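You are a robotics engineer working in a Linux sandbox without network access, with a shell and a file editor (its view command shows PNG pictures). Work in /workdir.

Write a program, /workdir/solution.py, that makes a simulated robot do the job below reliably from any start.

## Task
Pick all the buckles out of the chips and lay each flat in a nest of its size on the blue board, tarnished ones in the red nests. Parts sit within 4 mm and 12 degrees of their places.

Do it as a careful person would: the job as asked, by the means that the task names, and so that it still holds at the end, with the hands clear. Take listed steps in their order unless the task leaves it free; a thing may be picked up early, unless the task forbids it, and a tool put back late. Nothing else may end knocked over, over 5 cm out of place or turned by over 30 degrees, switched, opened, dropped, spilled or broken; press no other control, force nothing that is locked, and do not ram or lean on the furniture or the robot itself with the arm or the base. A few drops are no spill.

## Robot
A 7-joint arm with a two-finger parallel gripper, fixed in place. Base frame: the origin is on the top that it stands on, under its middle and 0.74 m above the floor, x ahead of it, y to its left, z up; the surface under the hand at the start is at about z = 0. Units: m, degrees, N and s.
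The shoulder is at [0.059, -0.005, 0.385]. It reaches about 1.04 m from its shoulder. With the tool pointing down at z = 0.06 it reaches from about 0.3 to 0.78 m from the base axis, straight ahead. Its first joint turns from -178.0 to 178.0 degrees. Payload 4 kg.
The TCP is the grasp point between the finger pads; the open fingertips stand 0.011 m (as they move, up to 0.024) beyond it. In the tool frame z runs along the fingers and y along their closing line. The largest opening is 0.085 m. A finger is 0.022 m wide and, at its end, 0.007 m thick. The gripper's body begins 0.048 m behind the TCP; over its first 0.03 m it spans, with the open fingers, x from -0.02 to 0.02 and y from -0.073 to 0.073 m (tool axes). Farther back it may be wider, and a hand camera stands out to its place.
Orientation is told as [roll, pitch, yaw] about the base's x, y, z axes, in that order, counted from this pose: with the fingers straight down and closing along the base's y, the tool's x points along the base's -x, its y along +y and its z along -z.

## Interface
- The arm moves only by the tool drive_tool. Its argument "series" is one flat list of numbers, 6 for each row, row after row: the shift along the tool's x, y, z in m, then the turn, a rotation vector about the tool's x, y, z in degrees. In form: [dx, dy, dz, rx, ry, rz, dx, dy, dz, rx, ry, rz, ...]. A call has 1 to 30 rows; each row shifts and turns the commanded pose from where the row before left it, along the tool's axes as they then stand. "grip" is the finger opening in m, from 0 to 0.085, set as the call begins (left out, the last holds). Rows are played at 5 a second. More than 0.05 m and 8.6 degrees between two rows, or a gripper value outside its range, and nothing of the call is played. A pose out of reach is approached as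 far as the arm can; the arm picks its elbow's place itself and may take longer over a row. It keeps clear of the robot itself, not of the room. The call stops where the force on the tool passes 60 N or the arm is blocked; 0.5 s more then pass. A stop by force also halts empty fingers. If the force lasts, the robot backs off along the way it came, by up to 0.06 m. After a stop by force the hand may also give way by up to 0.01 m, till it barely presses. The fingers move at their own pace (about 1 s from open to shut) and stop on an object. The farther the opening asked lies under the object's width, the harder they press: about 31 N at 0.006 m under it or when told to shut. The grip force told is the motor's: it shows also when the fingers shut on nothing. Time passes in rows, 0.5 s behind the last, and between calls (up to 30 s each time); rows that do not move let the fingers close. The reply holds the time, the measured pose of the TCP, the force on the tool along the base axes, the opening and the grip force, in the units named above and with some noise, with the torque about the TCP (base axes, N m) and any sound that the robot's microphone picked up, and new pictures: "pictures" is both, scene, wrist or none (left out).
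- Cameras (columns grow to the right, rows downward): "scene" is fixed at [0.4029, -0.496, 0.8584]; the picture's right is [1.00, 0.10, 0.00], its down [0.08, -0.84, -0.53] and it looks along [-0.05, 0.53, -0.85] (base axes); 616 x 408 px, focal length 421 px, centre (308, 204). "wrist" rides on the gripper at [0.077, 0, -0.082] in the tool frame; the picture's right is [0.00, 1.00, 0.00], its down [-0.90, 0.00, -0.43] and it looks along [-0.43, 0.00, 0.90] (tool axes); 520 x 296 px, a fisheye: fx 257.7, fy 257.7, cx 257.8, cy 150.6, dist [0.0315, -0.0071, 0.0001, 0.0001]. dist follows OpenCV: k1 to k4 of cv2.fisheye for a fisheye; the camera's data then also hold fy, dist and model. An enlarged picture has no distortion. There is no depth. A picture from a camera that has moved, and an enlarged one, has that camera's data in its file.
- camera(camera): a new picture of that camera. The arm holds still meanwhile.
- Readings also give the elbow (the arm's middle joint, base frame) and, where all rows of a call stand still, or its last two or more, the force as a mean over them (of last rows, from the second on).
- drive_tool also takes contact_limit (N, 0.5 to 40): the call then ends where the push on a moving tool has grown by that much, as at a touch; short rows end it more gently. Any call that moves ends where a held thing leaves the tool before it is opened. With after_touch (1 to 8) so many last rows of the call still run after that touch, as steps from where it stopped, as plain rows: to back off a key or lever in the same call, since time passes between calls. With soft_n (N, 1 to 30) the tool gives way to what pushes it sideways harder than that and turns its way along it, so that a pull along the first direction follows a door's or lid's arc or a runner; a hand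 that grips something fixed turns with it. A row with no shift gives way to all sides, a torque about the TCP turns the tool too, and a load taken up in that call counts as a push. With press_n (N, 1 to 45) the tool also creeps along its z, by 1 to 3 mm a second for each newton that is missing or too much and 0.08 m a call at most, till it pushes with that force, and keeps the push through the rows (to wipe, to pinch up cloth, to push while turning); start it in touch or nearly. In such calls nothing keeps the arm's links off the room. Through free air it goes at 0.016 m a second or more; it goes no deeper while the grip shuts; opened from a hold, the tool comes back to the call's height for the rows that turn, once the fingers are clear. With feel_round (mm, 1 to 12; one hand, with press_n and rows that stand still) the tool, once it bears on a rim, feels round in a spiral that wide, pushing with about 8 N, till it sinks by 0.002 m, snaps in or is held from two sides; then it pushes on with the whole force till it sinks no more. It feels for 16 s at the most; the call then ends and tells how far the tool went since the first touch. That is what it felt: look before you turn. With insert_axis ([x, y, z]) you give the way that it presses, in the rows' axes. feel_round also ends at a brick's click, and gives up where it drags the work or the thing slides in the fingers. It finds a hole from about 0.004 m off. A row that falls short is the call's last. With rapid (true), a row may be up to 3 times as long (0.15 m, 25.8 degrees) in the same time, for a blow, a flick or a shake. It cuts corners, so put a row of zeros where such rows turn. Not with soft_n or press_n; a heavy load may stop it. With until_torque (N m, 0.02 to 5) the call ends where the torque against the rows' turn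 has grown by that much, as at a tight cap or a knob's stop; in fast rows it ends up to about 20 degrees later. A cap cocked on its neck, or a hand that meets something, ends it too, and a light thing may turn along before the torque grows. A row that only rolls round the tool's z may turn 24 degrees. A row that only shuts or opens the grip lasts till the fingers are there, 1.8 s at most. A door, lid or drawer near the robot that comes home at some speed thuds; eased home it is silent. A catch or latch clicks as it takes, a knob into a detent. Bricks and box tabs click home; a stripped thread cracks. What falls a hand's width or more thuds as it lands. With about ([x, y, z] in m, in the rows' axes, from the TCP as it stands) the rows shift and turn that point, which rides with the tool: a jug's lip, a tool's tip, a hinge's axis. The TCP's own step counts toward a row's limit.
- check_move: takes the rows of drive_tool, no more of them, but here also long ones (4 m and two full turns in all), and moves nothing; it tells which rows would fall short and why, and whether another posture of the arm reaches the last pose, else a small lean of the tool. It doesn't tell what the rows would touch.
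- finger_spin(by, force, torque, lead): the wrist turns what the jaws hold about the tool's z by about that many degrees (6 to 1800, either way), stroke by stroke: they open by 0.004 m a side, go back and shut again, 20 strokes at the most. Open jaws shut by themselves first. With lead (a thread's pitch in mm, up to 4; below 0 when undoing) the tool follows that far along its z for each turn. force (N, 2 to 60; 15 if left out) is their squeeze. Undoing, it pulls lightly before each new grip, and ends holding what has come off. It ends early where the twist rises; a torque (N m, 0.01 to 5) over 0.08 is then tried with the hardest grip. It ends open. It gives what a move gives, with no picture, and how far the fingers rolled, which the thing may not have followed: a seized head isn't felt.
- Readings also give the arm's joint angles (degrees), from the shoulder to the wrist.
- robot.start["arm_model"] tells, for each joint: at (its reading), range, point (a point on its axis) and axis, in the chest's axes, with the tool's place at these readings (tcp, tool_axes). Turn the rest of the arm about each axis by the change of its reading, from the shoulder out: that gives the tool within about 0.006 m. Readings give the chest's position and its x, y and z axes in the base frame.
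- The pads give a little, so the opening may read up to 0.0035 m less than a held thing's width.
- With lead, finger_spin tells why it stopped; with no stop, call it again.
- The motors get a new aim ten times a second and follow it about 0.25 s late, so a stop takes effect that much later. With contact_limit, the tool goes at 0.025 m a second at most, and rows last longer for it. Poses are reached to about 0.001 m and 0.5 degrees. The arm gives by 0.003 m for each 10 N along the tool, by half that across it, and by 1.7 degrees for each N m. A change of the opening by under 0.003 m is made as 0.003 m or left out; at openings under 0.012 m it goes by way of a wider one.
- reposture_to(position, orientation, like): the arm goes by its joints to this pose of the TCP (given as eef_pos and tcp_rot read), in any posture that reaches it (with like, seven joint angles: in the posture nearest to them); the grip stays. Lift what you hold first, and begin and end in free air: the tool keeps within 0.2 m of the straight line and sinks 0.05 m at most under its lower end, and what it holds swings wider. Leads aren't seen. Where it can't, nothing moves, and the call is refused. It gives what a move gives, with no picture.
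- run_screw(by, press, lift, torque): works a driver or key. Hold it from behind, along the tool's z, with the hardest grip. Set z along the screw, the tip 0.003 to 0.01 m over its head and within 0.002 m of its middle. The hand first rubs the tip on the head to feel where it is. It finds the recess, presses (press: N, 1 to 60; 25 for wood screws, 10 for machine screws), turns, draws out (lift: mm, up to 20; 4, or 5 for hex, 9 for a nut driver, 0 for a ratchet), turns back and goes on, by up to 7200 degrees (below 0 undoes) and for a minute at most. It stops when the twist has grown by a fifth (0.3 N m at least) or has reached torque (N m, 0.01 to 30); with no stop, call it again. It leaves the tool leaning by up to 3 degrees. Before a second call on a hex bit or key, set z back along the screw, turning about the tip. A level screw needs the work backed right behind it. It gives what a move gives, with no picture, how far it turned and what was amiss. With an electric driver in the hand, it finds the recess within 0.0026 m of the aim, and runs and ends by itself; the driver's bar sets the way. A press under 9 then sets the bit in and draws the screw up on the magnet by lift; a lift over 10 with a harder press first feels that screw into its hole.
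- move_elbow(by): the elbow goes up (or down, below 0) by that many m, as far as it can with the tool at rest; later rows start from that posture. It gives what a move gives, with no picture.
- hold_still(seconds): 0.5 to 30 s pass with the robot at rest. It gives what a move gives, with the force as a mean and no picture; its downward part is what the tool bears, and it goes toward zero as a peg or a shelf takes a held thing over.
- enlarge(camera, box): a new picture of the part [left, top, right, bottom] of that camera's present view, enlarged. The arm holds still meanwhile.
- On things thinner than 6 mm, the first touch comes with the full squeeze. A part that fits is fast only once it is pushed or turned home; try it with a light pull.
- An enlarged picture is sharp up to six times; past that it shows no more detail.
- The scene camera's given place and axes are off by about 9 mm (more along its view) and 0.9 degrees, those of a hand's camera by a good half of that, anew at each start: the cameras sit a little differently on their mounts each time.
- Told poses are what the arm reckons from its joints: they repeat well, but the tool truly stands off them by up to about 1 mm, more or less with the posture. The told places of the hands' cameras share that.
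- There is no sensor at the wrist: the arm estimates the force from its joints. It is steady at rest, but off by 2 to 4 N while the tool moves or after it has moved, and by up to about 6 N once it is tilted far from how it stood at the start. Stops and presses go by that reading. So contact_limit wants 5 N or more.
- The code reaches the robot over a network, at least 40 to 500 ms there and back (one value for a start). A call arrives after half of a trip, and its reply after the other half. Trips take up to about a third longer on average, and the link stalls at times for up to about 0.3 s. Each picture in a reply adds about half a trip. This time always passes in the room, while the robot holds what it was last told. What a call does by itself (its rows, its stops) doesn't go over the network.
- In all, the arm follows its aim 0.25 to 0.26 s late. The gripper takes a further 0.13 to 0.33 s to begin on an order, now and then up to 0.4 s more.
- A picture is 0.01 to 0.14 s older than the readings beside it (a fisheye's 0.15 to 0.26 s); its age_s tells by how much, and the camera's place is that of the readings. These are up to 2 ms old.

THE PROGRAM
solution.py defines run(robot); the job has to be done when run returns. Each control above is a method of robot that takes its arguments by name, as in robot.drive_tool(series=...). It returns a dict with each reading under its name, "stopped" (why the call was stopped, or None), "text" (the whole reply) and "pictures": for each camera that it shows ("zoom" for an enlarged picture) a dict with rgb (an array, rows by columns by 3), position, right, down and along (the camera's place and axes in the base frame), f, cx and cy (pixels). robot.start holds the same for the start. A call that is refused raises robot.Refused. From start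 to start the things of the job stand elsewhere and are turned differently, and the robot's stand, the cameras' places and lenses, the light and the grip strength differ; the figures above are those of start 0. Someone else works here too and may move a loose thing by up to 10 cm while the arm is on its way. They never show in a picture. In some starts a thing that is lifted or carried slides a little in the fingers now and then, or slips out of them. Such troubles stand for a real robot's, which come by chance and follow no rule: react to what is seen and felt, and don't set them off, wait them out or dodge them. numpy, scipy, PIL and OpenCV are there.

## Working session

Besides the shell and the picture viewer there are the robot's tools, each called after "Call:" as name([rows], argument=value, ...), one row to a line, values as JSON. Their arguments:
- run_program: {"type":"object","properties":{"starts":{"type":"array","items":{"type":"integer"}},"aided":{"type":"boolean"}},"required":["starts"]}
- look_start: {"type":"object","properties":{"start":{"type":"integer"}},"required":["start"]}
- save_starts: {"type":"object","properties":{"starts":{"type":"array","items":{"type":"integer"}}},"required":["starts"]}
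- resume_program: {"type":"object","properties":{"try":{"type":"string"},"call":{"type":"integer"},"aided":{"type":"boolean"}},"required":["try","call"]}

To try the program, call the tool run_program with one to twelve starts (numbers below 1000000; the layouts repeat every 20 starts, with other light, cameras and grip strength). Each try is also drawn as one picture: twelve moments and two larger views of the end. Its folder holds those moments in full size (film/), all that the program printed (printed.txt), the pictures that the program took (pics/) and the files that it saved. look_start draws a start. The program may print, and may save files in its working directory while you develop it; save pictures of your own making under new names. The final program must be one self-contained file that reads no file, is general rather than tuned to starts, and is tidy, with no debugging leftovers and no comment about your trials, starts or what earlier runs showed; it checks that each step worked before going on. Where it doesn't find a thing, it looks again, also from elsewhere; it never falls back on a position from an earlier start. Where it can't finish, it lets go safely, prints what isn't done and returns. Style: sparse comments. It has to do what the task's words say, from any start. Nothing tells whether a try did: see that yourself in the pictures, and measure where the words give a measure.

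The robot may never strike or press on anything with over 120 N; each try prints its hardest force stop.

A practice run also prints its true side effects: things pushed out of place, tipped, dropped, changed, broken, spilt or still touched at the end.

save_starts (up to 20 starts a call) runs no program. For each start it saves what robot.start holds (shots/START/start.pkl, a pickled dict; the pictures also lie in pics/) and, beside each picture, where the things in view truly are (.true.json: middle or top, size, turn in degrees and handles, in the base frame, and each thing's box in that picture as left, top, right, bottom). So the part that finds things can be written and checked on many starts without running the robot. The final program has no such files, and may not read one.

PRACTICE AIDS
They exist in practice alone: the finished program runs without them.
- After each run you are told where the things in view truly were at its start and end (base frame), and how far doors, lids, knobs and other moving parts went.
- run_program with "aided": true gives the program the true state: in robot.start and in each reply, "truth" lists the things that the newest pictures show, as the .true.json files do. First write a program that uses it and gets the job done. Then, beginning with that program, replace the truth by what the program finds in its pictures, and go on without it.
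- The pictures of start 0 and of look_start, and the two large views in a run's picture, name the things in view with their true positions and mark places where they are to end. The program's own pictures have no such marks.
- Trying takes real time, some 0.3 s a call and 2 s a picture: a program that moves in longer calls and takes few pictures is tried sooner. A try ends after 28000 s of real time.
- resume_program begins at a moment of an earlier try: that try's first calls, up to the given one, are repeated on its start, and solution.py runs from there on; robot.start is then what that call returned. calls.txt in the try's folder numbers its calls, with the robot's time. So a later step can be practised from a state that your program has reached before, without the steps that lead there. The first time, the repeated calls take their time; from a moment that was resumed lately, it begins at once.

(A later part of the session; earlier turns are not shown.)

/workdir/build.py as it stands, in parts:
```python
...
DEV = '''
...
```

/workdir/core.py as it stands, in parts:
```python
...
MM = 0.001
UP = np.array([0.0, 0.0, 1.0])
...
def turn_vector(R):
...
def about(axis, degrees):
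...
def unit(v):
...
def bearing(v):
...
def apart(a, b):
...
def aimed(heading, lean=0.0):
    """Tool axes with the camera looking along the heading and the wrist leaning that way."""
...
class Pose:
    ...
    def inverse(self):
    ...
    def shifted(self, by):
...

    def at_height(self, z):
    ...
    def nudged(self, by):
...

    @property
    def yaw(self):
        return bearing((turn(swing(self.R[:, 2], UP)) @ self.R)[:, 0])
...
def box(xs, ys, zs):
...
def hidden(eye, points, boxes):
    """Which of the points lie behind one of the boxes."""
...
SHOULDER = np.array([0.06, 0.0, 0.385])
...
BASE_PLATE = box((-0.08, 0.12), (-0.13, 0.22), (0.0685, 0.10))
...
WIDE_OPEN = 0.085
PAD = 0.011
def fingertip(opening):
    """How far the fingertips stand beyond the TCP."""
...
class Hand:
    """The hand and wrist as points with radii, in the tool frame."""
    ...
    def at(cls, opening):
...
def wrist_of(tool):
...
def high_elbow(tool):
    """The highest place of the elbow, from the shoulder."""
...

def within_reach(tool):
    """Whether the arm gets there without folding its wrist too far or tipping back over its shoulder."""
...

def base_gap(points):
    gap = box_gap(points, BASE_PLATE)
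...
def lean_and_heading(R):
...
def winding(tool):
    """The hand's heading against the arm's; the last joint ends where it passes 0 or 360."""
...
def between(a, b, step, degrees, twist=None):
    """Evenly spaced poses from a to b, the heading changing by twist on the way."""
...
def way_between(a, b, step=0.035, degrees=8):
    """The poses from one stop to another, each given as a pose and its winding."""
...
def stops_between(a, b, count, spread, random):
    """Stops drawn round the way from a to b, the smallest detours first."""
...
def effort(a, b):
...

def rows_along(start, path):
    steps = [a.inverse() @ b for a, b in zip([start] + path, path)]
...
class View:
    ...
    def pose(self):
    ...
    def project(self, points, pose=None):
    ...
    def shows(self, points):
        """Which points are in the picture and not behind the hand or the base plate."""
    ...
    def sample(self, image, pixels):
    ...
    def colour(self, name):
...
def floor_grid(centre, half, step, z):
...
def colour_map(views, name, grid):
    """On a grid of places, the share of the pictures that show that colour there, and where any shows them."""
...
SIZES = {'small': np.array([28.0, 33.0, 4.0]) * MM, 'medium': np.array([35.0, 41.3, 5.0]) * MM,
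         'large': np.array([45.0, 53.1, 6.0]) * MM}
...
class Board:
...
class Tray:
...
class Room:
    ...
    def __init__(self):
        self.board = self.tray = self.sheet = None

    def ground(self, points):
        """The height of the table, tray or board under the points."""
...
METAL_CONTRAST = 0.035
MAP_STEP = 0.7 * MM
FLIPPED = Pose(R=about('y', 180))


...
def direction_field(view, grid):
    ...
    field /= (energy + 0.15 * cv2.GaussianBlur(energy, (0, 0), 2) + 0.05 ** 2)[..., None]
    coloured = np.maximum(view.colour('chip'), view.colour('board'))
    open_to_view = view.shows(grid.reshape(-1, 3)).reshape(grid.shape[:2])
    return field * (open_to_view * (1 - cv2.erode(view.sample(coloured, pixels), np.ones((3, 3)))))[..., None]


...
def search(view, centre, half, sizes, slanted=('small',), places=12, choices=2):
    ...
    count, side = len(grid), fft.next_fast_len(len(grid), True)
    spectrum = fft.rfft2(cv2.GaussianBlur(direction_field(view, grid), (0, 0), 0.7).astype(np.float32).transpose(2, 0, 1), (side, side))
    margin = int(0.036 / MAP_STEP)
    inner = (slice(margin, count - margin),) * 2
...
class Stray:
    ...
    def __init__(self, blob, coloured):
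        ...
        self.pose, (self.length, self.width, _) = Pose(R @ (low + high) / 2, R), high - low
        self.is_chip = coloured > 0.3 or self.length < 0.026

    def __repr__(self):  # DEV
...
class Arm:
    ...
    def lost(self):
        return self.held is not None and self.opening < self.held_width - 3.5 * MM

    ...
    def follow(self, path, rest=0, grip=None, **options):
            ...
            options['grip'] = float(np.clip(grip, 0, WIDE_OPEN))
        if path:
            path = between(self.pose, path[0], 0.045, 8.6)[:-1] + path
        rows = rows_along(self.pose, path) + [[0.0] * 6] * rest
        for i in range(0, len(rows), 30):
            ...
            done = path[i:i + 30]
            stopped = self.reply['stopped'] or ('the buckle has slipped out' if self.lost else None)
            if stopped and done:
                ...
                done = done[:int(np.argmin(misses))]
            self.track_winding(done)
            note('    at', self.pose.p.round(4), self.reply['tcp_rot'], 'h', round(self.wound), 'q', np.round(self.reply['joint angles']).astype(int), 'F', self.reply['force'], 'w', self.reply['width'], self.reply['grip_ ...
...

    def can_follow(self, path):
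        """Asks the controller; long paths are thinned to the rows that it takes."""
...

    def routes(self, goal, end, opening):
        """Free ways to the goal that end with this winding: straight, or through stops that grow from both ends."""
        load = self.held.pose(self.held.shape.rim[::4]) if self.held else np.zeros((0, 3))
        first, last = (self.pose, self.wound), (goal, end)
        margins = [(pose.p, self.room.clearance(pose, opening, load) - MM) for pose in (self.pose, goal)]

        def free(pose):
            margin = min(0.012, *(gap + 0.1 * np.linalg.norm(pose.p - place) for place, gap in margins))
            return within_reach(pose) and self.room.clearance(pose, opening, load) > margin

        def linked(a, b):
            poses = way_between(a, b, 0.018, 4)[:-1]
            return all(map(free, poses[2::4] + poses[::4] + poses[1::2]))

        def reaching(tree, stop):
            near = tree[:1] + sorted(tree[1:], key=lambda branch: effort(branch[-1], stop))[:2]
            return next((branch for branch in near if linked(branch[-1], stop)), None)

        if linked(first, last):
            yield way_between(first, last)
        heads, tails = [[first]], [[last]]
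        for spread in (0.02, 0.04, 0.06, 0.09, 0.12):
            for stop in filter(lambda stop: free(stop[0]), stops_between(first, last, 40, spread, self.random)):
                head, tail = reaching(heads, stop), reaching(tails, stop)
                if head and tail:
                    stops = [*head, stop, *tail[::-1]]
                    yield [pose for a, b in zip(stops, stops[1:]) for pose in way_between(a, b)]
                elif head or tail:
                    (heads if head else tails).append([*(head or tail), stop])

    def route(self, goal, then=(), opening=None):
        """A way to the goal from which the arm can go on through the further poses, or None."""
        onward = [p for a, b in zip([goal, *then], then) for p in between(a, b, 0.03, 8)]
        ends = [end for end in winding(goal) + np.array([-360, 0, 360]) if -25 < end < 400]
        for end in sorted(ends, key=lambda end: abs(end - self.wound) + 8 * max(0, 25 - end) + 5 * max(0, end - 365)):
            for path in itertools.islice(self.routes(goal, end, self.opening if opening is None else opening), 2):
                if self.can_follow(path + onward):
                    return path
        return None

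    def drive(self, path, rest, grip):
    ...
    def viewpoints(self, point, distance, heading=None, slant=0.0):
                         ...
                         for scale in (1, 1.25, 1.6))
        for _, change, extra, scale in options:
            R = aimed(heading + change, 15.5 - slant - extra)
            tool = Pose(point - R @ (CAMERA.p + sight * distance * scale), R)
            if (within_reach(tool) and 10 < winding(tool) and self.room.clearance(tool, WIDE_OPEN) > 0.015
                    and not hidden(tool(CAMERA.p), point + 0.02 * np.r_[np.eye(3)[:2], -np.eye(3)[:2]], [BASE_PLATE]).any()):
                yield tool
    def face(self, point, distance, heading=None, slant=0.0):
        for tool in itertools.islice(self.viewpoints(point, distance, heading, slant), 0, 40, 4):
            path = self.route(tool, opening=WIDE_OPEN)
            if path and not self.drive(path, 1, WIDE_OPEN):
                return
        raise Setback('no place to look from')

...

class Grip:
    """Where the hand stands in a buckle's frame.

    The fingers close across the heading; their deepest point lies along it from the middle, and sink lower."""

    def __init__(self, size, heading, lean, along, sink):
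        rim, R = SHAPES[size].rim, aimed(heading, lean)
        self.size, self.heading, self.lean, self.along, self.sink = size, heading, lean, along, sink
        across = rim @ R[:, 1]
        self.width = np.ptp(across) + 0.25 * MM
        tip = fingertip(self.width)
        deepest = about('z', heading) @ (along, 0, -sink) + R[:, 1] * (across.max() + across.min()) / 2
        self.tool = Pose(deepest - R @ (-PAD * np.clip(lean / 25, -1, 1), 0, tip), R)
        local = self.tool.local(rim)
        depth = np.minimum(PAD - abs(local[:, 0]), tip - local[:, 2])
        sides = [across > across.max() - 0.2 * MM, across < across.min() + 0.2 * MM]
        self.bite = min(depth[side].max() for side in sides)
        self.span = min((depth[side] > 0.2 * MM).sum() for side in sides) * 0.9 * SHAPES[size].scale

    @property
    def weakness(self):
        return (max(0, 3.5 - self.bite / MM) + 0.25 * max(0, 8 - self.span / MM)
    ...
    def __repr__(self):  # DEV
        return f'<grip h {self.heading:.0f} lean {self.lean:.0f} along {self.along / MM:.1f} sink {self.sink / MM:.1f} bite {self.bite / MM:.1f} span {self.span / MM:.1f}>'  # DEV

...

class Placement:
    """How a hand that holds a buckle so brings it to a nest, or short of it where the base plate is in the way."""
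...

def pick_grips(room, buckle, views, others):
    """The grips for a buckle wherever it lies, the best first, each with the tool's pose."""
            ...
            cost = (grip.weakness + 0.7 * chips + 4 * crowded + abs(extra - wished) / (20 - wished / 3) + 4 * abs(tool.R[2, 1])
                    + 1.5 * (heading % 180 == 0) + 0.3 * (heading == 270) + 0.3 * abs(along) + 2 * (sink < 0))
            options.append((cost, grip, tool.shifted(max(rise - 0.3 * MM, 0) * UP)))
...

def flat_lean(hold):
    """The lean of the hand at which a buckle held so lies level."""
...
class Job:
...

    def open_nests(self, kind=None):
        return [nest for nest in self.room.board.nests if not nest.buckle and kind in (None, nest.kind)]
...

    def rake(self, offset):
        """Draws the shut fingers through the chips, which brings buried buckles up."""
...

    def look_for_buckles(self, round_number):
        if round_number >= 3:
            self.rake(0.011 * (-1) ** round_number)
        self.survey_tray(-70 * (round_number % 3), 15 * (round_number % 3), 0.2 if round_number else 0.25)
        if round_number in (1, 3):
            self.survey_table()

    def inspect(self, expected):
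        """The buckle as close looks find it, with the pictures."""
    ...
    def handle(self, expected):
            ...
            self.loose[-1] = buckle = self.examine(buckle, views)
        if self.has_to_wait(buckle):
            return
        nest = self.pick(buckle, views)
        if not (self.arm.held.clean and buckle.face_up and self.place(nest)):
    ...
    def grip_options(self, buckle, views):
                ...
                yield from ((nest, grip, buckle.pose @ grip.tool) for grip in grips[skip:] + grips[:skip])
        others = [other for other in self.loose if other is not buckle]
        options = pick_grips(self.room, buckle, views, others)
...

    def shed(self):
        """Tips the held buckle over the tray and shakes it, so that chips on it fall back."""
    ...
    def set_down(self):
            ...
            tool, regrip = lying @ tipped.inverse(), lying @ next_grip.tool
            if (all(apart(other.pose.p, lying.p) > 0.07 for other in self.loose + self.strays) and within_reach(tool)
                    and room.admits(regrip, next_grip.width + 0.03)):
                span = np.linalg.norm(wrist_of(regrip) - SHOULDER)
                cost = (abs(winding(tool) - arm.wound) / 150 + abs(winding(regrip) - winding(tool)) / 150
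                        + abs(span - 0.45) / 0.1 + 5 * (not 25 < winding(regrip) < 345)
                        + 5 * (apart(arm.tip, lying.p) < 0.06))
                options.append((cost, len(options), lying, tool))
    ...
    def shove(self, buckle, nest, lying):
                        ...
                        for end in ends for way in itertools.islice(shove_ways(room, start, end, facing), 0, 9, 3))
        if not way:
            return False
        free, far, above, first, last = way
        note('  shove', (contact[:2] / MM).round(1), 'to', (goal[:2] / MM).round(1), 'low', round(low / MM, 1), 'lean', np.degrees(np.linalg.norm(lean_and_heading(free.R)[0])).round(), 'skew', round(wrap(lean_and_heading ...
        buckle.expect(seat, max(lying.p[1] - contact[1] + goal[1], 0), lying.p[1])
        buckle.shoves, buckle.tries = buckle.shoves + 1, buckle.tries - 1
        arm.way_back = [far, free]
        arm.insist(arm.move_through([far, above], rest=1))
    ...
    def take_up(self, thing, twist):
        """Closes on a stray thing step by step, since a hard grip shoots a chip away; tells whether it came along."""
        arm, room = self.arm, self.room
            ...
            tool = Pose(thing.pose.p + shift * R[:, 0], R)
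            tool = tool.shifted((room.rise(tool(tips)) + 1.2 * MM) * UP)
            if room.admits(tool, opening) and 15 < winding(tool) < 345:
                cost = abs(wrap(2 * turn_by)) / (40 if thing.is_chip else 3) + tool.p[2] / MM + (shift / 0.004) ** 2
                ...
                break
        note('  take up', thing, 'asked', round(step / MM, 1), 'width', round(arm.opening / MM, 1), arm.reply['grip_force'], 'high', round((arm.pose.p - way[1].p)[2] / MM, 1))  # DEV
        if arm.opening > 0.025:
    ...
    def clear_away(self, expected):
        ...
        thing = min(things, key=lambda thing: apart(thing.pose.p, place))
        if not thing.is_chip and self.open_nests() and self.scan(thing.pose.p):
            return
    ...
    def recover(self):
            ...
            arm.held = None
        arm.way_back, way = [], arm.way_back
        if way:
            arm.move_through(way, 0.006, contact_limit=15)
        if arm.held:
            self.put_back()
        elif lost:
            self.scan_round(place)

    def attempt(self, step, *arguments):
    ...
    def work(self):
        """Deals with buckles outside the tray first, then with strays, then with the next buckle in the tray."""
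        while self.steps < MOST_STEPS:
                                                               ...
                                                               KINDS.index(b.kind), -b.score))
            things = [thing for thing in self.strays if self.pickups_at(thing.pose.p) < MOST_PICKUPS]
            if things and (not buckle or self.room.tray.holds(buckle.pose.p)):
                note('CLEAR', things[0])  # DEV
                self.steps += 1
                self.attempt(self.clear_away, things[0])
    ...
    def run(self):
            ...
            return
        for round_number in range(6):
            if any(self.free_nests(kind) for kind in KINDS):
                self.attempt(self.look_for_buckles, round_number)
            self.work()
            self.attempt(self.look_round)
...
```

View /workdir/v/a.png

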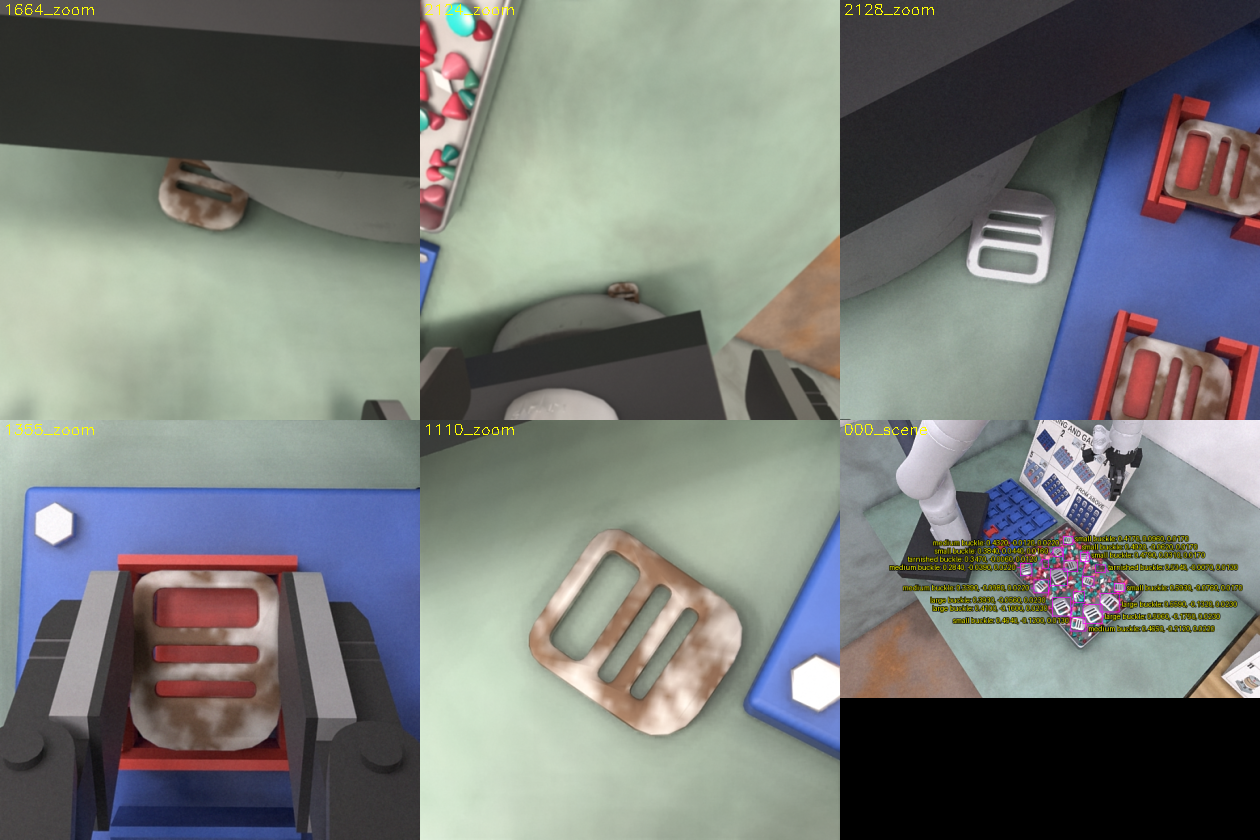

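```bash
cd /workdir && cat sub.py && cat > e5.py <<'E'
from sub import sub
import glob
def cut(k, a, b, new):
    p = glob.glob(f'src/{k}_*.py')[0]; s = open(p).read(); assert s.count(a) == 1, (a, s.count(a))
    i = s.index(a); j = s.index(b, i) if b else len(s)
    open(p, 'w').write(s[:i] + new + s[j:])

# ---- robot
cut('b', 'def within_reach(tool):', 'def base_gap', '''def elbow_lead(tool):
    """How far the high elbow stands out toward the wrist; with little of that it swings aside."""
    return high_elbow(tool)[:2] @ unit((wrist_of(tool) - SHOULDER)[:2])


def within_reach(tool):
    """Whether the arm gets there without folding its wrist too far or tipping back over its shoulder."""
    arm = wrist_of(tool) - SHOULDER
    return (0.256 < np.linalg.norm(arm) < 0.715 and np.hypot(*arm[:2]) > 0.17 and elbow_lead(tool) > 0.06
            and unit(arm - high_elbow(tool)) @ tool.R[:, 2] > np.cos(np.radians(108)))


''')
sub('b', '''def rows_along(start, path):''', '''def short_steps(a, b):
    """Poses up to b, none farther from the one before than a row may go."""
    step = a.inverse() @ b
    by = np.r_[step.p, turn_vector(step.R)]
    count = 1 + int(max(np.linalg.norm(by[:3]) / 0.049, np.degrees(np.linalg.norm(by[3:])) / 8.5))
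    return [a.nudged(by * (i + 1) / count) for i in range(count)]


def rows_along(start, path):''')

# ---- arm
sub('f', '''        if path:
            path = between(self.pose, path[0], 0.045, 8.6)[:-1] + path
''', '''        path = [pose for a, b in zip([self.pose, *path], path) for pose in short_steps(a, b)]
''')
cut('f', "            stopped = self.reply['stopped'] or ('the buckle", "            self.track_winding(done)", '''            misses = [np.linalg.norm(pose.p - self.pose.p) + 0.03 * np.linalg.norm(pose.R - self.pose.R) for pose in done]
            stopped = (self.reply['stopped'] or 'the buckle has slipped out' * self.lost
                       or 'the arm fell short' * bool(done and misses[-1] > 0.01))
            if stopped and done:
                done = done[:int(np.argmin(misses))]
''')
sub('f', '''        return self.held is not None and self.opening < self.held_width - 3.5 * MM''', '''        return self.held is not None and bool(self.opening < self.held_width - 3.5 * MM)''')
sub('f', '''    def can_follow(self, path):''', '''    def close_gently(self, least):
        """Narrows the fingers step by step until they touch, since a hard grip shoots a chip away."""
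        for opening in np.arange(least, self.opening - 3 * MM, 3.4 * MM)[::-1]:
            self.grip(opening)
            if self.reply['grip_force'] > 1.5:
                return

    def can_follow(self, path):''')
cut('f', '    def routes(self, goal, end, opening):', '    @property\n    def flipped', '''    def routes(self, goal, end, opening):
        """Free ways to the goal that end with this winding: straight, or through stops that grow from both ends.

        At first they also keep the elbow well ahead, and a load away from the base, where it would be hard to pick up."""
        load = self.held.pose(self.held.shape.rim[::4]) if self.held else np.zeros((0, 3))
        first, last = (self.pose, self.wound), (goal, end)

        def leeway(pose):
            beside = base_gap(np.r_[pose(load)[:1, :2].ravel(), 0.06][None])[0] if self.held else 1
            return np.array([self.room.clearance(pose, opening, load), elbow_lead(pose), beside])

        at_ends = [(pose.p, leeway(pose) - (MM, 0.01, 0.01)) for pose in (self.pose, goal)]

        def free(pose):
            eased = [least + np.array([0.1, 0.2, 0.2]) * np.linalg.norm(pose.p - place) for place, least in at_ends]
            return within_reach(pose) and (leeway(pose) > np.min([wished, *eased], axis=0)).all()

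        def linked(a, b):
            poses = way_between(a, b, 0.018, 4)[:-1]
            return all(map(free, poses[2::4] + poses[::4] + poses[1::2]))

        def reaching(tree, stop):
            near = tree[:1] + sorted(tree[1:], key=lambda branch: effort(branch[-1], stop))[:2]
            return next((branch for branch in near if linked(branch[-1], stop)), None)

        heads, tails = [[first]], [[last]]
        for wished, spreads in (((0.012, 0.13, 0.08), (0.02, 0.05)), ((0.012, 0, -1), (0.03, 0.06, 0.09, 0.12))):
            if linked(first, last):
                yield way_between(first, last)
            for spread in spreads:
                for stop in filter(lambda stop: free(stop[0]), stops_between(first, last, 40, spread, self.random)):
                    head, tail = reaching(heads, stop), reaching(tails, stop)
                    if head and tail:
                        stops = [*head, stop, *tail[::-1]]
                        yield [pose for a, b in zip(stops, stops[1:]) for pose in way_between(a, b)]
                    elif head or tail:
                        (heads if head else tails).append([*(head or tail), stop])

    def lift_elbow(self, allowed_sag):
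        sag = (SHOULDER + high_elbow(self.pose))[2] - self.reply['elbow'][2]
        if sag > allowed_sag:
            with contextlib.suppress(self.robot.Refused):
                self.reply = self.robot.move_elbow(by=float(min(sag, 0.3)))
            note('    elbow', round(sag, 3), 'to', round((SHOULDER + high_elbow(self.pose))[2] - self.reply['elbow'][2], 3), np.round(self.reply['joint angles']).astype(int), self.reply['t'], self.reply['stopped'])  # DEV

    def drive(self, path, grip):
        """Follows a route in stages and lifts the elbow where it sags, so that the forearm keeps off the card and the walls."""
        sheet = self.room.sheet
        while path:
            close = [elbow_lead(pose) < 0.13 or bool(sheet and sheet.gap(wrist_of(pose)[None])[0] < 0.1) for pose in path[:12]]
            count = max(3, np.argmax(close)) if any(close) else 12
            self.insist(self.follow(path[:count], int(count >= len(path)), grip))
            path, grip = path[count:], None
            self.lift_elbow(0.02 if any(close) else np.clip(0.4 * self.room.gap(np.array([self.reply['elbow']]))[0], 0.04, 0.18))

    def inch(self, path, grip):
        """Follows a route in short stages with the elbow lifted before each, as far as the arm can."""
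        note('  INCH')  # DEV
        for i in range(0, len(path), 4):
            self.lift_elbow(0.01)
            if not self.can_follow(path[i:i + 4]):
                return False
            self.insist(self.follow(path[i:i + 4], 0, grip))
        self.lift_elbow(0.01)
        return True

    def travel(self, goal, then=(), grip=None, persist=False):
        """Goes to the goal if there is a way from which the arm can go on through the further poses."""
        onward = [pose for a, b in zip([goal, *then], then) for pose in between(a, b, 0.03, 8)]
        ends = [end for end in winding(goal) + np.array([-360, 0, 360]) if -25 < end < 400]
        refused = []
        for end in sorted(ends, key=lambda end: abs(end - self.wound) + 8 * max(0, 25 - end) + 5 * max(0, end - 365)):
            for path in itertools.islice(self.routes(goal, end, self.opening if grip is None else grip), 2):
                if self.can_follow(path + onward):
                    self.drive(path, grip)
                    return True
                refused.append(path)
        return bool(persist and refused) and self.inch(refused[0], grip) and self.can_follow([goal, *onward])

    def reach(self, options):
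        """Of pairs of a journey and its purpose, makes the first journey that has a way, if need be from the plain posture."""
        tried = []
        for journey, purpose in options:
            if self.travel(*journey, persist=len(tried) % 4 == 0):
                return purpose
            tried.append((journey, purpose))
        if tried:
            self.straighten()
        return next((purpose for journey, purpose in tried if self.travel(*journey)), None)

''')
sub('f', '''        for _, change, extra, scale in options:''', '''        for lead, (_, change, extra, scale) in itertools.product((0.13, 0.06), options):''')
sub('f', '''            if (within_reach(tool) and 10 < winding(tool) and self.room.clearance(tool, WIDE_OPEN) > 0.015
''', '''            if (within_reach(tool) and elbow_lead(tool) > lead and 10 < winding(tool)
                    and self.room.clearance(tool, WIDE_OPEN) > 0.015
''')
sub('f', '''            path = self.route(tool, opening=WIDE_OPEN)
            if path and not self.drive(path, 1, WIDE_OPEN):
                return
''', '''            try:
                if self.travel(tool, grip=WIDE_OPEN):
                    return
            except Setback:
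                self.lift_elbow(0.01)
''')
E
cp -r src src_021b 2>/dev/null; python3 e5.py && grep -n "\.route(\|\.drive(" src/*.py x_*.py | cut -c1-150; grep -h "  closed" runs/021_start*/log.txt | awk '{ok=($3-$5<1.6 && $5-$3<1.6); h=int($7+0.5); n[h]++; k[h]+=ok} END {for (h in n) print h, n[h], k[h]}' | sort -n | tr '\n' ';'; grep -h -B1 "  closed" runs/021_start103/log.txt | head -4 | cut -c1-220
```

```text
def sub(f,a,b,n=1):
    f='/workdir/src/'+{'a':'a_geometry','b':'b_robot','c':'c_view','d':'d_kit','e':'e_buckle','f':'f_arm','g':'g_grip','h':'h_job'}[f]+'.py'
    s=open(f).read(); assert a in s,(f,a); open(f,'w').write(s.replace(a,b,n))
src/f_arm.py:195:                    self.drive(path, grip)
-2 1 0;-1 2 0;0 180 176;1 60 54;2 12 5;3 4 1;4 13 0;5 6 0;6 7 0;7 11 0;8 14 0;9 8 0;10 24 0;11 20 0;12 5 0;13 1 0;15 1 0;16 2 0; 100     at [0.5884 0.3034 0.0418] [0.2, -0.1, -175.7] h 154 q [ 28  65  -4  68   4  47 -28] F [0.9, -0.4, -2.3] w 0.0448 23.3 e [0. 0. 0.]  
 100   closed 44.8 of 44.8 high -0.1
--
 178     at [0.5773 0.2415 0.0421] [1.2, 0.0, 165.7] h 140 q [ 21  62  -8  78  12  42 -48] F [0.7, -1.6, -0.8] w 0.0448 23.2 e [0. 0. 0.]  
```

```bash
cd /workdir && cat > cutter.py <<'E'
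from sub import sub
import glob
def cut(k, a, b, new):
    p = glob.glob(f'/workdir/src/{k}_*.py')[0]; s = open(p).read(); assert s.count(a) == 1, (a, s.count(a))
    i = s.index(a); j = s.index(b, i) if b else len(s)
    open(p, 'w').write(s[:i] + new + s[j:])
E
cat > e6.py <<'E'
from cutter import *
sub('f', "beside = base_gap(np.r_[pose(load)[:1, :2].ravel(), 0.06][None])[0] if self.held else 1", "beside = base_gap(pose.at_height(BASE_PLATE[0, 2]).p[None])[0] if self.held else 1")

# ---- pictures of chips
sub('e', '''    coloured = np.maximum(view.colour('chip'), view.colour('board'))
    open_to_view = view.shows(grid.reshape(-1, 3)).reshape(grid.shape[:2])
    return field * (open_to_view * (1 - cv2.erode(view.sample(coloured, pixels), np.ones((3, 3)))))[..., None]
''', '''    return (field * view.shows(grid.reshape(-1, 3)).reshape(*grid.shape[:2], 1)).astype(np.float32)


def flat_tops(view, centre):
    """Rows of x, y, z and a weight on the round tops of upright chips, which a finger cannot push aside."""
    step, rows = 0.4 * MM, []
    x, y, _ = np.moveaxis(floor_grid((0, 0), 0.009, step, 0), -1, 0)
    distance, twice = np.hypot(x, y), 2 * np.arctan2(y, x)
    for height, radii in CHIP_TOPS:
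        grid = floor_grid(centre, 0.05, step, height)
        field, cover = direction_field(view, grid), 0
        for radius in radii:
            ring = np.exp(-0.5 * ((distance - radius) / (0.35 * MM)) ** 2)
            score = sum(cv2.filter2D(field[..., i], -1, ring * wave(twice) / ring.sum()) for i, wave in enumerate((np.cos, np.sin)))
            cover = np.maximum(cover, cv2.dilate(np.clip((score - 0.4) / 0.25, 0, 1), (distance < radius).astype(np.uint8)))
        rows.append(np.dstack([grid, 0.6 * cover])[::5, ::5].reshape(-1, 4))
    return np.vstack([part[part[:, 3] > 0] for part in rows])
''')
sub('e', '''    spectrum = fft.rfft2(cv2.GaussianBlur(direction_field(view, grid), (0, 0), 0.7).astype(np.float32).transpose(2, 0, 1), (side, side))
''', '''    coloured = view.sample(np.maximum(view.colour('chip'), view.colour('board')), view.project(grid))
    field = direction_field(view, grid) * (1 - cv2.erode(coloured, np.ones((3, 3))))[..., None]
    spectrum = fft.rfft2(cv2.GaussianBlur(field, (0, 0), 0.7).transpose(2, 0, 1), (side, side))
''')
sub('e', '''MAP_STEP = 0.7 * MM
''', '''MAP_STEP = 0.7 * MM
CHIP_TOPS = [(0.015, (0.0052, 0.0056)), (0.0195, (0.0073, 0.0078))]
''')
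sub('e', '''        self.is_chip = coloured > 0.3 or self.length < 0.026
''', '''        self.coloured = coloured > 0.3
        self.is_chip = self.coloured or self.length < 0.026
''')
sub('d', '''        self.board = self.tray = self.sheet = None
''', '''        self.board = self.tray = self.sheet = None
        self.snags = np.zeros((0, 4))  # x, y, z and a weight, where a finger may have been stopped
''')

# ---- grips
cut('g', 'class Grip:', '    @property\n    def weakness', '''class Grip:
    """Where the hand stands in a frame in which a buckle lies so; a rough grip may miss its widest points a little.

    The fingers close across the heading; their deepest point lies along it from the middle, and sink lower."""

    def __init__(self, size, heading, lean, along, sink, lie=np.eye(3), rough=False):
        rim, R = SHAPES[size].rim @ lie.T, aimed(heading, lean)
        self.size, self.heading, self.lean, self.along, self.sink, self.rough = size, heading, lean, along, sink, rough
        across = rim @ R[:, 1]
        self.width = np.ptp(across) + 0.25 * MM
        tip = fingertip(self.width)
        deepest = about('z', heading) @ (along, 0, -sink) + R[:, 1] * (across.max() + across.min()) / 2
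        self.tool = Pose(deepest - R @ (-PAD * np.clip(lean / 25, -1, 1), 0, tip), R)
        local = self.tool.local(rim)
        depth = np.minimum(PAD - abs(local[:, 0]), tip - local[:, 2])
        slack = 1.2 * MM if rough else 0.2 * MM
        sides = [across > across.max() - slack, across < across.min() + slack]
        self.bite = min(depth[side].max() for side in sides)
        self.span = min((depth[side] > 0.2 * MM).sum() for side in sides) * 0.9 * SHAPES[size].scale

''')
sub('g', '''f'<grip h {self.heading:.0f}''', '''f'<grip {"ROUGH " * self.rough}h {self.heading:.0f}''')
sub('g', '''class Placement:''', '''def way_down(room, tool, *openings):
    """Poses through which the hand gets from free air to just above this one, or None."""
    if not room.admits(tool, *openings):
        return None
    up = unit(UP - tool.R[:, 1] * tool.R[2, 1])
    way = [tool.shifted(lift * up) for lift in (0.035, 0.02, 0.012, 0.007)]
    if all(room.admits(pose, *openings) for pose in way[:3]):
        return way[:2]
    near = next((pose for pose in way[2:] if room.admits(pose, *openings)), None)
    out = near and ways_out(room, near, openings)
    return out and [*out, near]


class Placement:''')
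cut('g', 'def pick_grips(', 'def flat_lean', '''def square_grips(room, buckle):
    """Grips across a buckle's sides or ends, with the tool's pose, how far it leans more than the buckle, and a cost."""
    frame, (_, length, thickness) = buckle.frame, SIZES[buckle.size]
    for heading in (90, 270, 0, 180):
        down = -frame.R[2] @ about('z', heading)
        upright = np.degrees(np.arctan2(-down[0], -down[2]))
        for extra, along, sink in itertools.product((0, 15, 30, 45, 60), np.arange(-0.75, 0.8, 0.125), (-1.5, 0, 1, 2.5)):
            grip = Grip(buckle.size, heading, upright + extra, along * length / 2, thickness / 2 + sink * MM)
            tool = frame @ grip.tool
            rise = room.rise(tool(Hand.at(grip.width + PLAY).tips)) if grip.bite > 1.1 * MM else np.inf
            if rise < 1.2 * MM:
                cost = 4 * abs(tool.R[2, 1]) + 1.5 * (heading % 180 == 0) + 0.3 * (heading == 270 ) + 0.3 * abs(along) + 2 * (sink < 0)
                yield grip, tool.shifted(max(rise - 0.3 * MM, 0) * UP), extra, cost


def rough_grips(room, buckle):
    """The same for grips from any side that close level, as deep as the ground allows or less."""
    level, size = Pose(buckle.pose.p, about('z', buckle.frame.yaw)), buckle.size
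    lie = level.R.T @ buckle.pose.R
    depth = 0.5 * MM - (buckle.shape.rim @ lie[2]).min()
    for heading, lean, along in itertools.product(range(0, 360, 15), (0, 25, 45, 62), np.linspace(-0.4, 0.4, 9) * SIZES[size][1]):
        deepest = Grip(size, heading, lean, along, depth, lie, True)
        if deepest.bite > 1.5 * MM:
            tips = (level @ deepest.tool)(Hand.at(deepest.width + PLAY).tips)
            for rise in np.arange(max(room.rise(tips), 0), depth + 2 * MM, 3 * MM):
                grip = Grip(size, heading, lean, along, depth - rise, lie, True)
                if grip.bite > 1.5 * MM:
                    yield grip, level @ grip.tool, lean, 4


def pick_grips(room, buckle, views, others):
    """The grips for a buckle wherever it lies, the best first, each with the tool's pose."""
    place, options = buckle.pose.p, []
    in_tray = room.tray.holds(place)
    wished = 45 * (buckle.laden and not in_tray)  # a leaning grip can tip a lodged chip out
    grid = floor_grid(place, 0.07, MM, 0.012)
    chips = 0.25 * in_tray + colour_map(views, 'chip', grid)[0]
    snags = np.vstack([room.snags, *(np.insert(other.pose(other.shape.rim[::3]), 3, 0.5, 1) for other in others),
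                       *(flat_tops(view, place) / (1, 1, 1, len(views)) for view in views if in_tray)])
    snags = snags[np.linalg.norm(snags[:, :2] - place[:2], axis=1) < 0.06]
    for grip, tool, lean, cost in itertools.chain(square_grips(room, buckle), rough_grips(room, buckle)):
        soles, tip = tool(Hand.at(grip.width + PLAY).soles), fingertip(grip.width)
        column, row = ((soles - grid[0, 0])[:, :2] / MM).astype(int).clip(0, len(grid) - 1).T
        wading = (chips[row, column] * np.maximum(CHIP_TOP - soles[:, 2], 0)).mean() / MM
        fingers = [box((-0.012, 0.012), s * (grip.width / 2 + np.array([0, 0.0115])), (-0.02, tip + 0.5 * MM)) for s in (-1, 1)]
        risk = 1 - np.exp(-snags[hidden(tool.local(place - 9 * UP), tool.local(snags[:, :3]), fingers), 3].sum())
        cost += grip.weakness + 0.5 * wading + 12 * risk + abs(lean - wished) / (20 - wished / 3)
        options.append((cost, risk, grip, tool))
    taken = set()
    for cost, risk, grip, tool in sorted(options, key=lambda option: option[0]):
        if (grip.heading, grip.lean) not in taken and room.admits(tool, grip.width, grip.width + PLAY):
            taken.add((grip.heading, grip.lean))
            note('  option', round(cost, 1), 'risk', round(risk, 2), 'of', len(options))  # DEV
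            yield grip, tool


def drag_ways(room, place, direction):
    """Ways on which the shut fingers come down on the place, and the shift by which they then draw it along."""
    for lean, shift, turn_by in itertools.product((0, 45, 62), (0, 0.004, 0.008, 0.012), (0, 45, -45, 90, -90, 180)):
        R = aimed(bearing(direction) + turn_by, lean)
        tool = Pose(place + shift * direction - R @ (-PAD * (lean > 0), 0, fingertip(0)), R)
        last = tool.shifted(0.02 * direction)
        if all(room.rise(pose(Hand.at(0).tips)) < 1.5 * MM for pose in (tool, last)) and room.admits(last, 0):
            way = way_down(room, tool, 0)
            if way:
                yield [*way, tool]


''')
sub('g', "(heading == 270 )", "(heading == 270)")
sub('g', '''"""Ways on which the shut fingers come down on the place, and the shift by which they then draw it along."""''', '''"""Ways on which the shut fingers come down on the place and have room to draw it in that direction."""''')

# ---- job
cut('h', '    def rake(self, offset):', '    def inspect(self', '''    def look_for_buckles(self, round_number):
        self.survey_tray(-70 * (round_number % 3), 15 * (round_number % 3), 0.2 if round_number else 0.25)
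        if round_number % 2:
            self.survey_table()

''')
sub('h', '''        if self.has_to_wait(buckle):
            return
        nest = self.pick''', '''        if self.has_to_wait(buckle) or (self.on_table(buckle) and not buckle.clean and self.fresh_strays):
            return
        nest = self.pick''')
sub('h', '''    def open_nests(self, kind=None):''', '''    @property
    def fresh_strays(self):
        return [thing for thing in self.strays if self.pickups_at(thing.pose.p) < 3]

    def open_nests(self, kind=None):''')
cut('h', '        others = [other for other in self.loose if other is not buckle]', '    def shed(self):', '''        others = [other for other in self.loose + self.seated if other is not buckle]
        options = pick_grips(self.room, buckle, views, others)
        skip = 0 if self.room.tray.holds(buckle.pose.p) else buckle.misses % 3
        yield from ((None, grip, tool) for grip, tool in itertools.islice(options, skip, None))

    def pick(self, buckle, views):
        """Lifts the buckle; returns the nest that the grip was chosen for, if any."""
        arm, room = self.arm, self.room

        def journeys():
            for nest, grip, tool in self.grip_options(buckle, views):
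                way = way_down(room, tool, grip.width + PLAY)
                if way:
                    opening = grip.width + (0.03 if room.admits(way[0], grip.width + 0.03) else PLAY)
                    yield (way[0], [*way[1:], tool], opening), (nest, grip, [*way, tool])

        choice = buckle.misses % 5 < 4 and arm.reach(itertools.islice(journeys(), 12))
        if not choice:
            buckle.misses, buckle.clean = buckle.misses + 1, False
            buckle.pose = buckle.pose.shifted(self.drag(buckle.pose.p))
            raise Setback('the buckle has to be shifted first')
        nest, grip, way = choice
        note('  grip', grip, 'for', nest and (nest.place[:2] / MM).round())  # DEV
        view, shift = arm.close_view(buckle.pose.p, 0.75 * SIZES[buckle.size][1] + 0.008), np.zeros(3)
        if buckle.exposed(view)[0].mean() > 0.6:
            again = buckle.refit([view], shift=0.002, depth=0.0005, tilt=0.03)
            note('  again', again)  # DEV
            if again.score < 0.35 * buckle.score:
                buckle.misses += 1
                raise Setback('the buckle has moved')
            shift = (again.pose.p - buckle.pose.p) * (1, 1, 0)
        way = [pose.shifted(shift) for pose in way]
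        self.close_on(buckle, grip, way, views)
        hold, in_tray = arm.pose.inverse() @ buckle.pose.shifted(shift), room.tray.holds(buckle.pose.p)
        sunken = in_tray and (buckle.misses or arm.pose(Hand.at(grip.width).soles)[:, 2].min() < CHIP_TOP - 0.5 * MM)
        self.loose.remove(buckle)
        arm.held, arm.held_width = buckle.at(Pose(hold.p * (1, 0, 1), hold.R)), arm.opening
        arm.held.shoves, arm.held.misses, arm.held.guesses = 0, 0, []
        arm.held.clean = buckle.clean and not (sunken or buckle.laden or grip.rough)
        arm.insist(arm.move(way[-2], 0.004 if sunken else 0.012))
        arm.back_out()
        if buckle.laden or in_tray:
            if not arm.held.clean:
                self.shed()
            if not grip.rough:
                self.check_hold(0.15)
        return nest

    def close_on(self, buckle, grip, way, views):
        """Goes down the way and squeezes the buckle, unless something is under a finger or between them."""
        arm, room, (near, tool) = self.arm, self.room, way[-2:]
        arm.way_back = way[-2::-1]
        arm.follow([], rest=1, grip=grip.width + PLAY)
        if len(way) > 3:
            arm.insist(arm.move_through(way[1:-1], 0.005, contact_limit=12))
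        arm.insist(arm.settle(near, contact_limit=12))
        arm.move(tool, 0.0025, rest=2, contact_limit=12)
        landed = arm.pose.p[2] - tool.p[2] < 2.5 * MM
        if landed:
            arm.close_gently(grip.width - MM)
        if landed and arm.opening < grip.width + 1.6 * MM:
            arm.grip(grip.width - SQUEEZE)
        for _ in range(2 * grip.rough * landed):
            if 0.6 * SIZES[grip.size][0] < arm.opening < grip.width + 1.6 * MM and arm.reply['grip_force'] < 15:
                arm.grip(arm.opening - SQUEEZE)
        note('  closed', round(arm.opening / MM, 1), 'of', round(grip.width / MM, 1), 'high', round((arm.pose.p - tool.p)[2] / MM, 1), arm.reply['grip_force'])  # DEV
        if arm.reply['grip_force'] > 10 and (abs(arm.opening - grip.width) < 1.6 * MM or grip.rough and arm.opening < grip.width):
            return
        if room.tray.holds(tool.p):
            soles = arm.pose(Hand.at(grip.width + PLAY).soles) + 2 * MM * UP
            weights = 0.1 + colour_map(views, 'chip', soles[None])[0][0]
            room.snags = np.vstack([room.snags, np.c_[soles, 3 * weights / weights.sum()]])
        buckle.misses += 1
        arm.grip(grip.width + PLAY)
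        raise Setback('the fingers missed')

    def drag(self, place):
        """Draws what lies out of the fingers' reach toward open ground with the shut fingers; returns the likely shift."""
        arm, room = self.arm, self.room
        place = np.r_[place[:2], room.ground(place[None])[0] + MM]
        ring = [place + about('z', angle) @ (0.03, 0, 0) for angle in range(0, 360, 15)]
        ring.sort(key=lambda point: apart(point, room.tray.pose.p) / 3 + 0.004 * arm.random.normal()
                  - min(base_gap(point[None])[0], 0.1) + 3 * room.rise(floor_grid(point, 0.012, 0.003, 0).reshape(-1, 3)))
        choice = arm.reach(itertools.islice((
            ((way[0], way[1:], 0), (way, direction)) for direction in unit(np.array(ring[:8]) - place)
            for way in itertools.islice(drag_ways(room, place, direction), 0, 6, 3)), 8))
        if not choice:
            return np.zeros(3)
        way, direction = choice
        note('  DRAG', (place / MM).round(), round(bearing(direction)), 'lean', np.degrees(np.linalg.norm(lean_and_heading(way[0].R)[0])).round())  # DEV
        arm.way_back = way[-2::-1]
        arm.insist(arm.move_through(way[1:-1], 0.005, contact_limit=12))
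        arm.move(way[-1].shifted(-MM * UP), 0.0015, rest=1, contact_limit=6)
        start = arm.pose.p
        arm.move(arm.pose.shifted(0.02 * direction), 0.003, contact_limit=12)
        shift = (arm.pose.p - start) * (1, 1, 0)
        arm.way_back = [pose.shifted(shift) for pose in arm.way_back]
        arm.back_out()
        return 0.7 * shift

''')
sub('h', '''            if (all(apart(other.pose.p, lying.p) > 0.07 for other in self.loose + self.strays) and within_reach(tool)
                    and room.admits(regrip, next_grip.width + 0.03)):
''', '''            nearest = min((apart(other.pose.p, lying.p) for other in self.loose + self.strays), default=1)
            if nearest > 0.05 and within_reach(tool) and room.admits(regrip, next_grip.width + 0.03):
''')
sub('h', '''                        + 5 * (apart(arm.tip, lying.p) < 0.06))''', '''                        + 5 * (apart(arm.tip, lying.p) < 0.06) + 10 * (nearest < 0.075))''')
sub('h', '''        """Closes on a stray thing step by step, since a hard grip shoots a chip away; tells whether it came along."""''', '''        """Closes on a stray thing from above; tells whether it came along."""''')
sub('h', '''            tool = tool.shifted((room.rise(tool(tips)) + 1.2 * MM) * UP)
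''', '''            points = tool(tips)
            rises = [b.pose(b.shape.rim)[:, 2].max() - points[:, 2].min() for b in self.loose + self.seated
                     if (abs(b.pose.local(points)[:, :2]) < SIZES[b.size][:2] / 2 + MM).all(1).any()]
            tool = tool.shifted((max([room.rise(points), *rises]) + 1.2 * MM) * UP)
''')
cut('h', '''        if not way:
            return False
        arm.way_back = [way[0]]''', "        note('  take up'", '''        if not way:
            self.drag(thing.pose.p)
            return False
        arm.way_back = [way[0]]
        arm.move(way[1], 0.005, rest=2, contact_limit=10)
        arm.close_gently(0.002)
''')
sub('h', "'asked', round(step / MM, 1), ", "")
sub('h', "if not thing.is_chip and self.open_nests() and self.scan(thing.pose.p):", "if not thing.coloured and self.open_nests() and self.scan(thing.pose.p):")
sub('h', '''        arm.way_back, way = [], arm.way_back
        if way:
            arm.move_through(way, 0.006, contact_limit=15)
''', '''        arm.way_back, way = [], arm.way_back
        if way:
            arm.move_through(way, 0.006, contact_limit=15)
        arm.lift_elbow(0.03)
        higher = arm.pose.shifted(0.03 * UP)
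        if self.room.clearance(arm.pose, arm.opening) < min(self.room.clearance(higher, arm.opening), MM):
            arm.move(higher, 0.006, contact_limit=15)
''')
sub('h', '''            things = [thing for thing in self.strays if self.pickups_at(thing.pose.p) < MOST_PICKUPS]
            if things and (not buckle or self.room.tray.holds(buckle.pose.p)):
''', '''            things = [thing for thing in self.strays if self.pickups_at(thing.pose.p) < MOST_PICKUPS]
            things = self.fresh_strays or things * (not buckle or bool(self.room.tray.holds(buckle.pose.p)))
            if things:
''')
sub('h', '''"""Deals with buckles outside the tray first, then with strays, then with the next buckle in the tray."""''', '''"""Deals with what lies outside the tray first, then with the next buckle in it."""''')
sub('h', '''        for round_number in range(6):
''', '''        for round_number in range(6):
            for buckle in self.loose:
                buckle.tries = 0
''')
E
python3 e6.py && python3 build.py core && grep -n "approach(\|sweep_aside\|rake" src/*.py | cut -c1-120
cat > t46.py <<'E'
# grips on the buckles that were stuck in the tray
from rv import *
import time, core
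core.note=lambda *a: LOG.append(a)
ims=[]
for run,t0,t1 in (('021_start117',1120,2400),('021_start106',1500,2800),('021_start104',1000,2000),('021_start109',1640,2400)):
    V=[(r,v) for r,v in views_in(run,t0,t1) if r.tray.holds(aim(v,0.01)) and v.opening>0.08 and v.pose.p[2]<0.2]
    done=[]
    for r,v in V:
        c=aim(v,0.01)
        if any(apart(c,d)<0.02 for d in done) or len(done)>2: continue
        B=search(v,c,0.012,['small'],places=2,choices=3)
        if not B or B[0].score<0.3: continue
        done.append(c); b=B[0]; LOG=[]; t=time.time(); G=list(itertools.islice(pick_grips(r,b,[v],[]),3)); 
        print(run[-3:],v.t,b,round(time.time()-t,1),'s',G[0][0],[(l[1],l[3]) for l in LOG],LOG[0][-1])
        g=floor_grid(b.pose.p,0.04,0.2*MM,0.015); im=v.sample(v.rgb,v.project(g)).clip(0,255).astype(np.uint8).copy()
        px=lambda P:((P[:,:2]-g[0,0,:2])/(0.2*MM)).astype(int)
        for p,w in zip(px(flat_tops(v,b.pose.p)),flat_tops(v,b.pose.p)[:,3]): cv2.circle(im,tuple(map(int,p)),1+int(w*4),(255,255,0),-1)
        for (gr,tool),col in zip(G[:2],((0,0,255),(0,0,0))):
            T=Hand.at(gr.width+PLAY).tips
            for s in (-1,1):
                P=tool(T[T[:,1]*s>0]); cv2.polylines(im,[cv2.convexHull(px(P[P[:,2]<max(0.016,P[:,2].min()+0.002)]).astype(np.int32))],True,col,2)
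        ims.append(im)
save('v/a.png',grid(ims,4,(380,380)))
E
python3 t46.py 2>&1 | cut -c1-260
```

```text
Traceback (most recent call last):
  File "/workdir/t46.py", line 24, in <module>
    save('v/a.png',grid(ims,4,(380,380)))
                   ~~~~^^^^^^^^^^^^^^^^^
  File "/workdir/data.py", line 12, in grid
    ims=ims+[ims[0]*0]*(-len(ims)%n)
             ~~~^^^
IndexError: list index out of range
```

```bash
cd /workdir && cat data.py | head -20; python3 - <<'E' 2>&1 | cut -c1-200
from rv import *
V=[(r,v) for r,v in views_in('021_start117',1120,2400) if r.tray.holds(aim(v,0.01)) and v.opening>0.08 and v.pose.p[2]<0.2]
print(len(V))
for r,v in V[:3]:
    print(v.t, aim(v,0.01), search(v,aim(v,0.01),0.012,['small'],places=2,choices=3), v.centre, v.size)
E
grep "  seen" runs/021_start117/log.txt | sed -n '30,33p' | cut -c1-200
```

```text
from core import *
import pickle,glob
def save(f,im): cv2.imwrite(f,np.clip(np.ascontiguousarray(im[:,:,::-1]) if im.ndim==3 else im,0,255).astype(np.uint8))
def load(run):
    d=pickle.load(open(glob.glob(f'runs/{run:03d}_*' if isinstance(run,int) else f'runs/{run}')[0]+'/data.pkl','rb'))
    d['V']={}
    for tag,pic,p,R,w,tr in d['views']:
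        v=View(pic,Pose(p,R),w,d['mount']); v.truth=tr; d['V'].setdefault(tag,[]).append(v)
    return d
def grid(ims,n,size=None):
    ims=[cv2.resize(i,size,interpolation=cv2.INTER_AREA) if size else i for i in ims]
    ims=ims+[ims[0]*0]*(-len(ims)%n)
    return np.vstack([np.hstack(ims[i:i+n]) for i in range(0,len(ims),n)])
RUNS=['008_start9']+[f'009_start{s}' for s in (24,26,28,30,33,35,37,38)]
def loadcal(r):
    d=load(r); c=pickle.load(open('cal.pkl','rb'))[r]; d['mount'][:]=c[0]; d['board']=c[1:]
    seen={}
    for v in d['views']:
        for k in v[5] or []: seen[tuple(np.round(k['centre'][:2], 2))] = k
    d['T']=[]
49
1127 [0.39328801 0.08501534 0.01      ] [<small [405.8  88.1   9.2] yaw 74.6 tilt 38.6 s 0.16 c 0.32 b 0.01>] [258.8 447.5] [520 520]
1166 [ 0.46841269 -0.09233965  0.01      ] [<small [ 458.7 -102.5    5.5] yaw -84.5 tilt 44.8 s -0.01 c 0.33 b -0.03>, <small [462.8 -81.4   9.7] yaw 82.7 tilt 23.1 s -0.06 c 0.62 b -0.02>] [258.8 448
1171 [ 0.43959634 -0.09246589  0.01      ] [<small [452.6 -84.2  10.9] yaw -68.2 tilt 27.2 s 0.00 c 0.48 b -0.02>, <small [ 447.7 -104.9    9.4] yaw -172.1 tilt 69.1 s -0.16 c 0.35 b -0.01>] [258.8 46
1129   seen <small [424.7  82.3  12.3] yaw -101.4 tilt 29.9 s 0.74 c 0.03 b 0.02>  0.74 | true smal [424.  83.  12.] yaw -101.0 tilt 30
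1169   seen <small [ 460.8 -128.4   10.1] yaw 95.7 tilt 26.0 s 0.50 c 0.36 b 0.01>  0.5 | true smal [ 461. -129.   11.] yaw 96.0 tilt 22
1174   seen <small [ 460.9 -128.9   10.1] yaw 96.1 tilt 21.4 s 0.47 c 0.38 b 0.01>  0.47 | true smal [ 461. -129.   11.] yaw 96.0 tilt 22
1195   seen <tarnished [329.9  11.2  17.1] yaw 172.6 tilt 7.9 s 0.80 c 0.00 b 0.11>  0.8 | true tarn [329.  11.  16.] yaw 173.0 tilt 7
```

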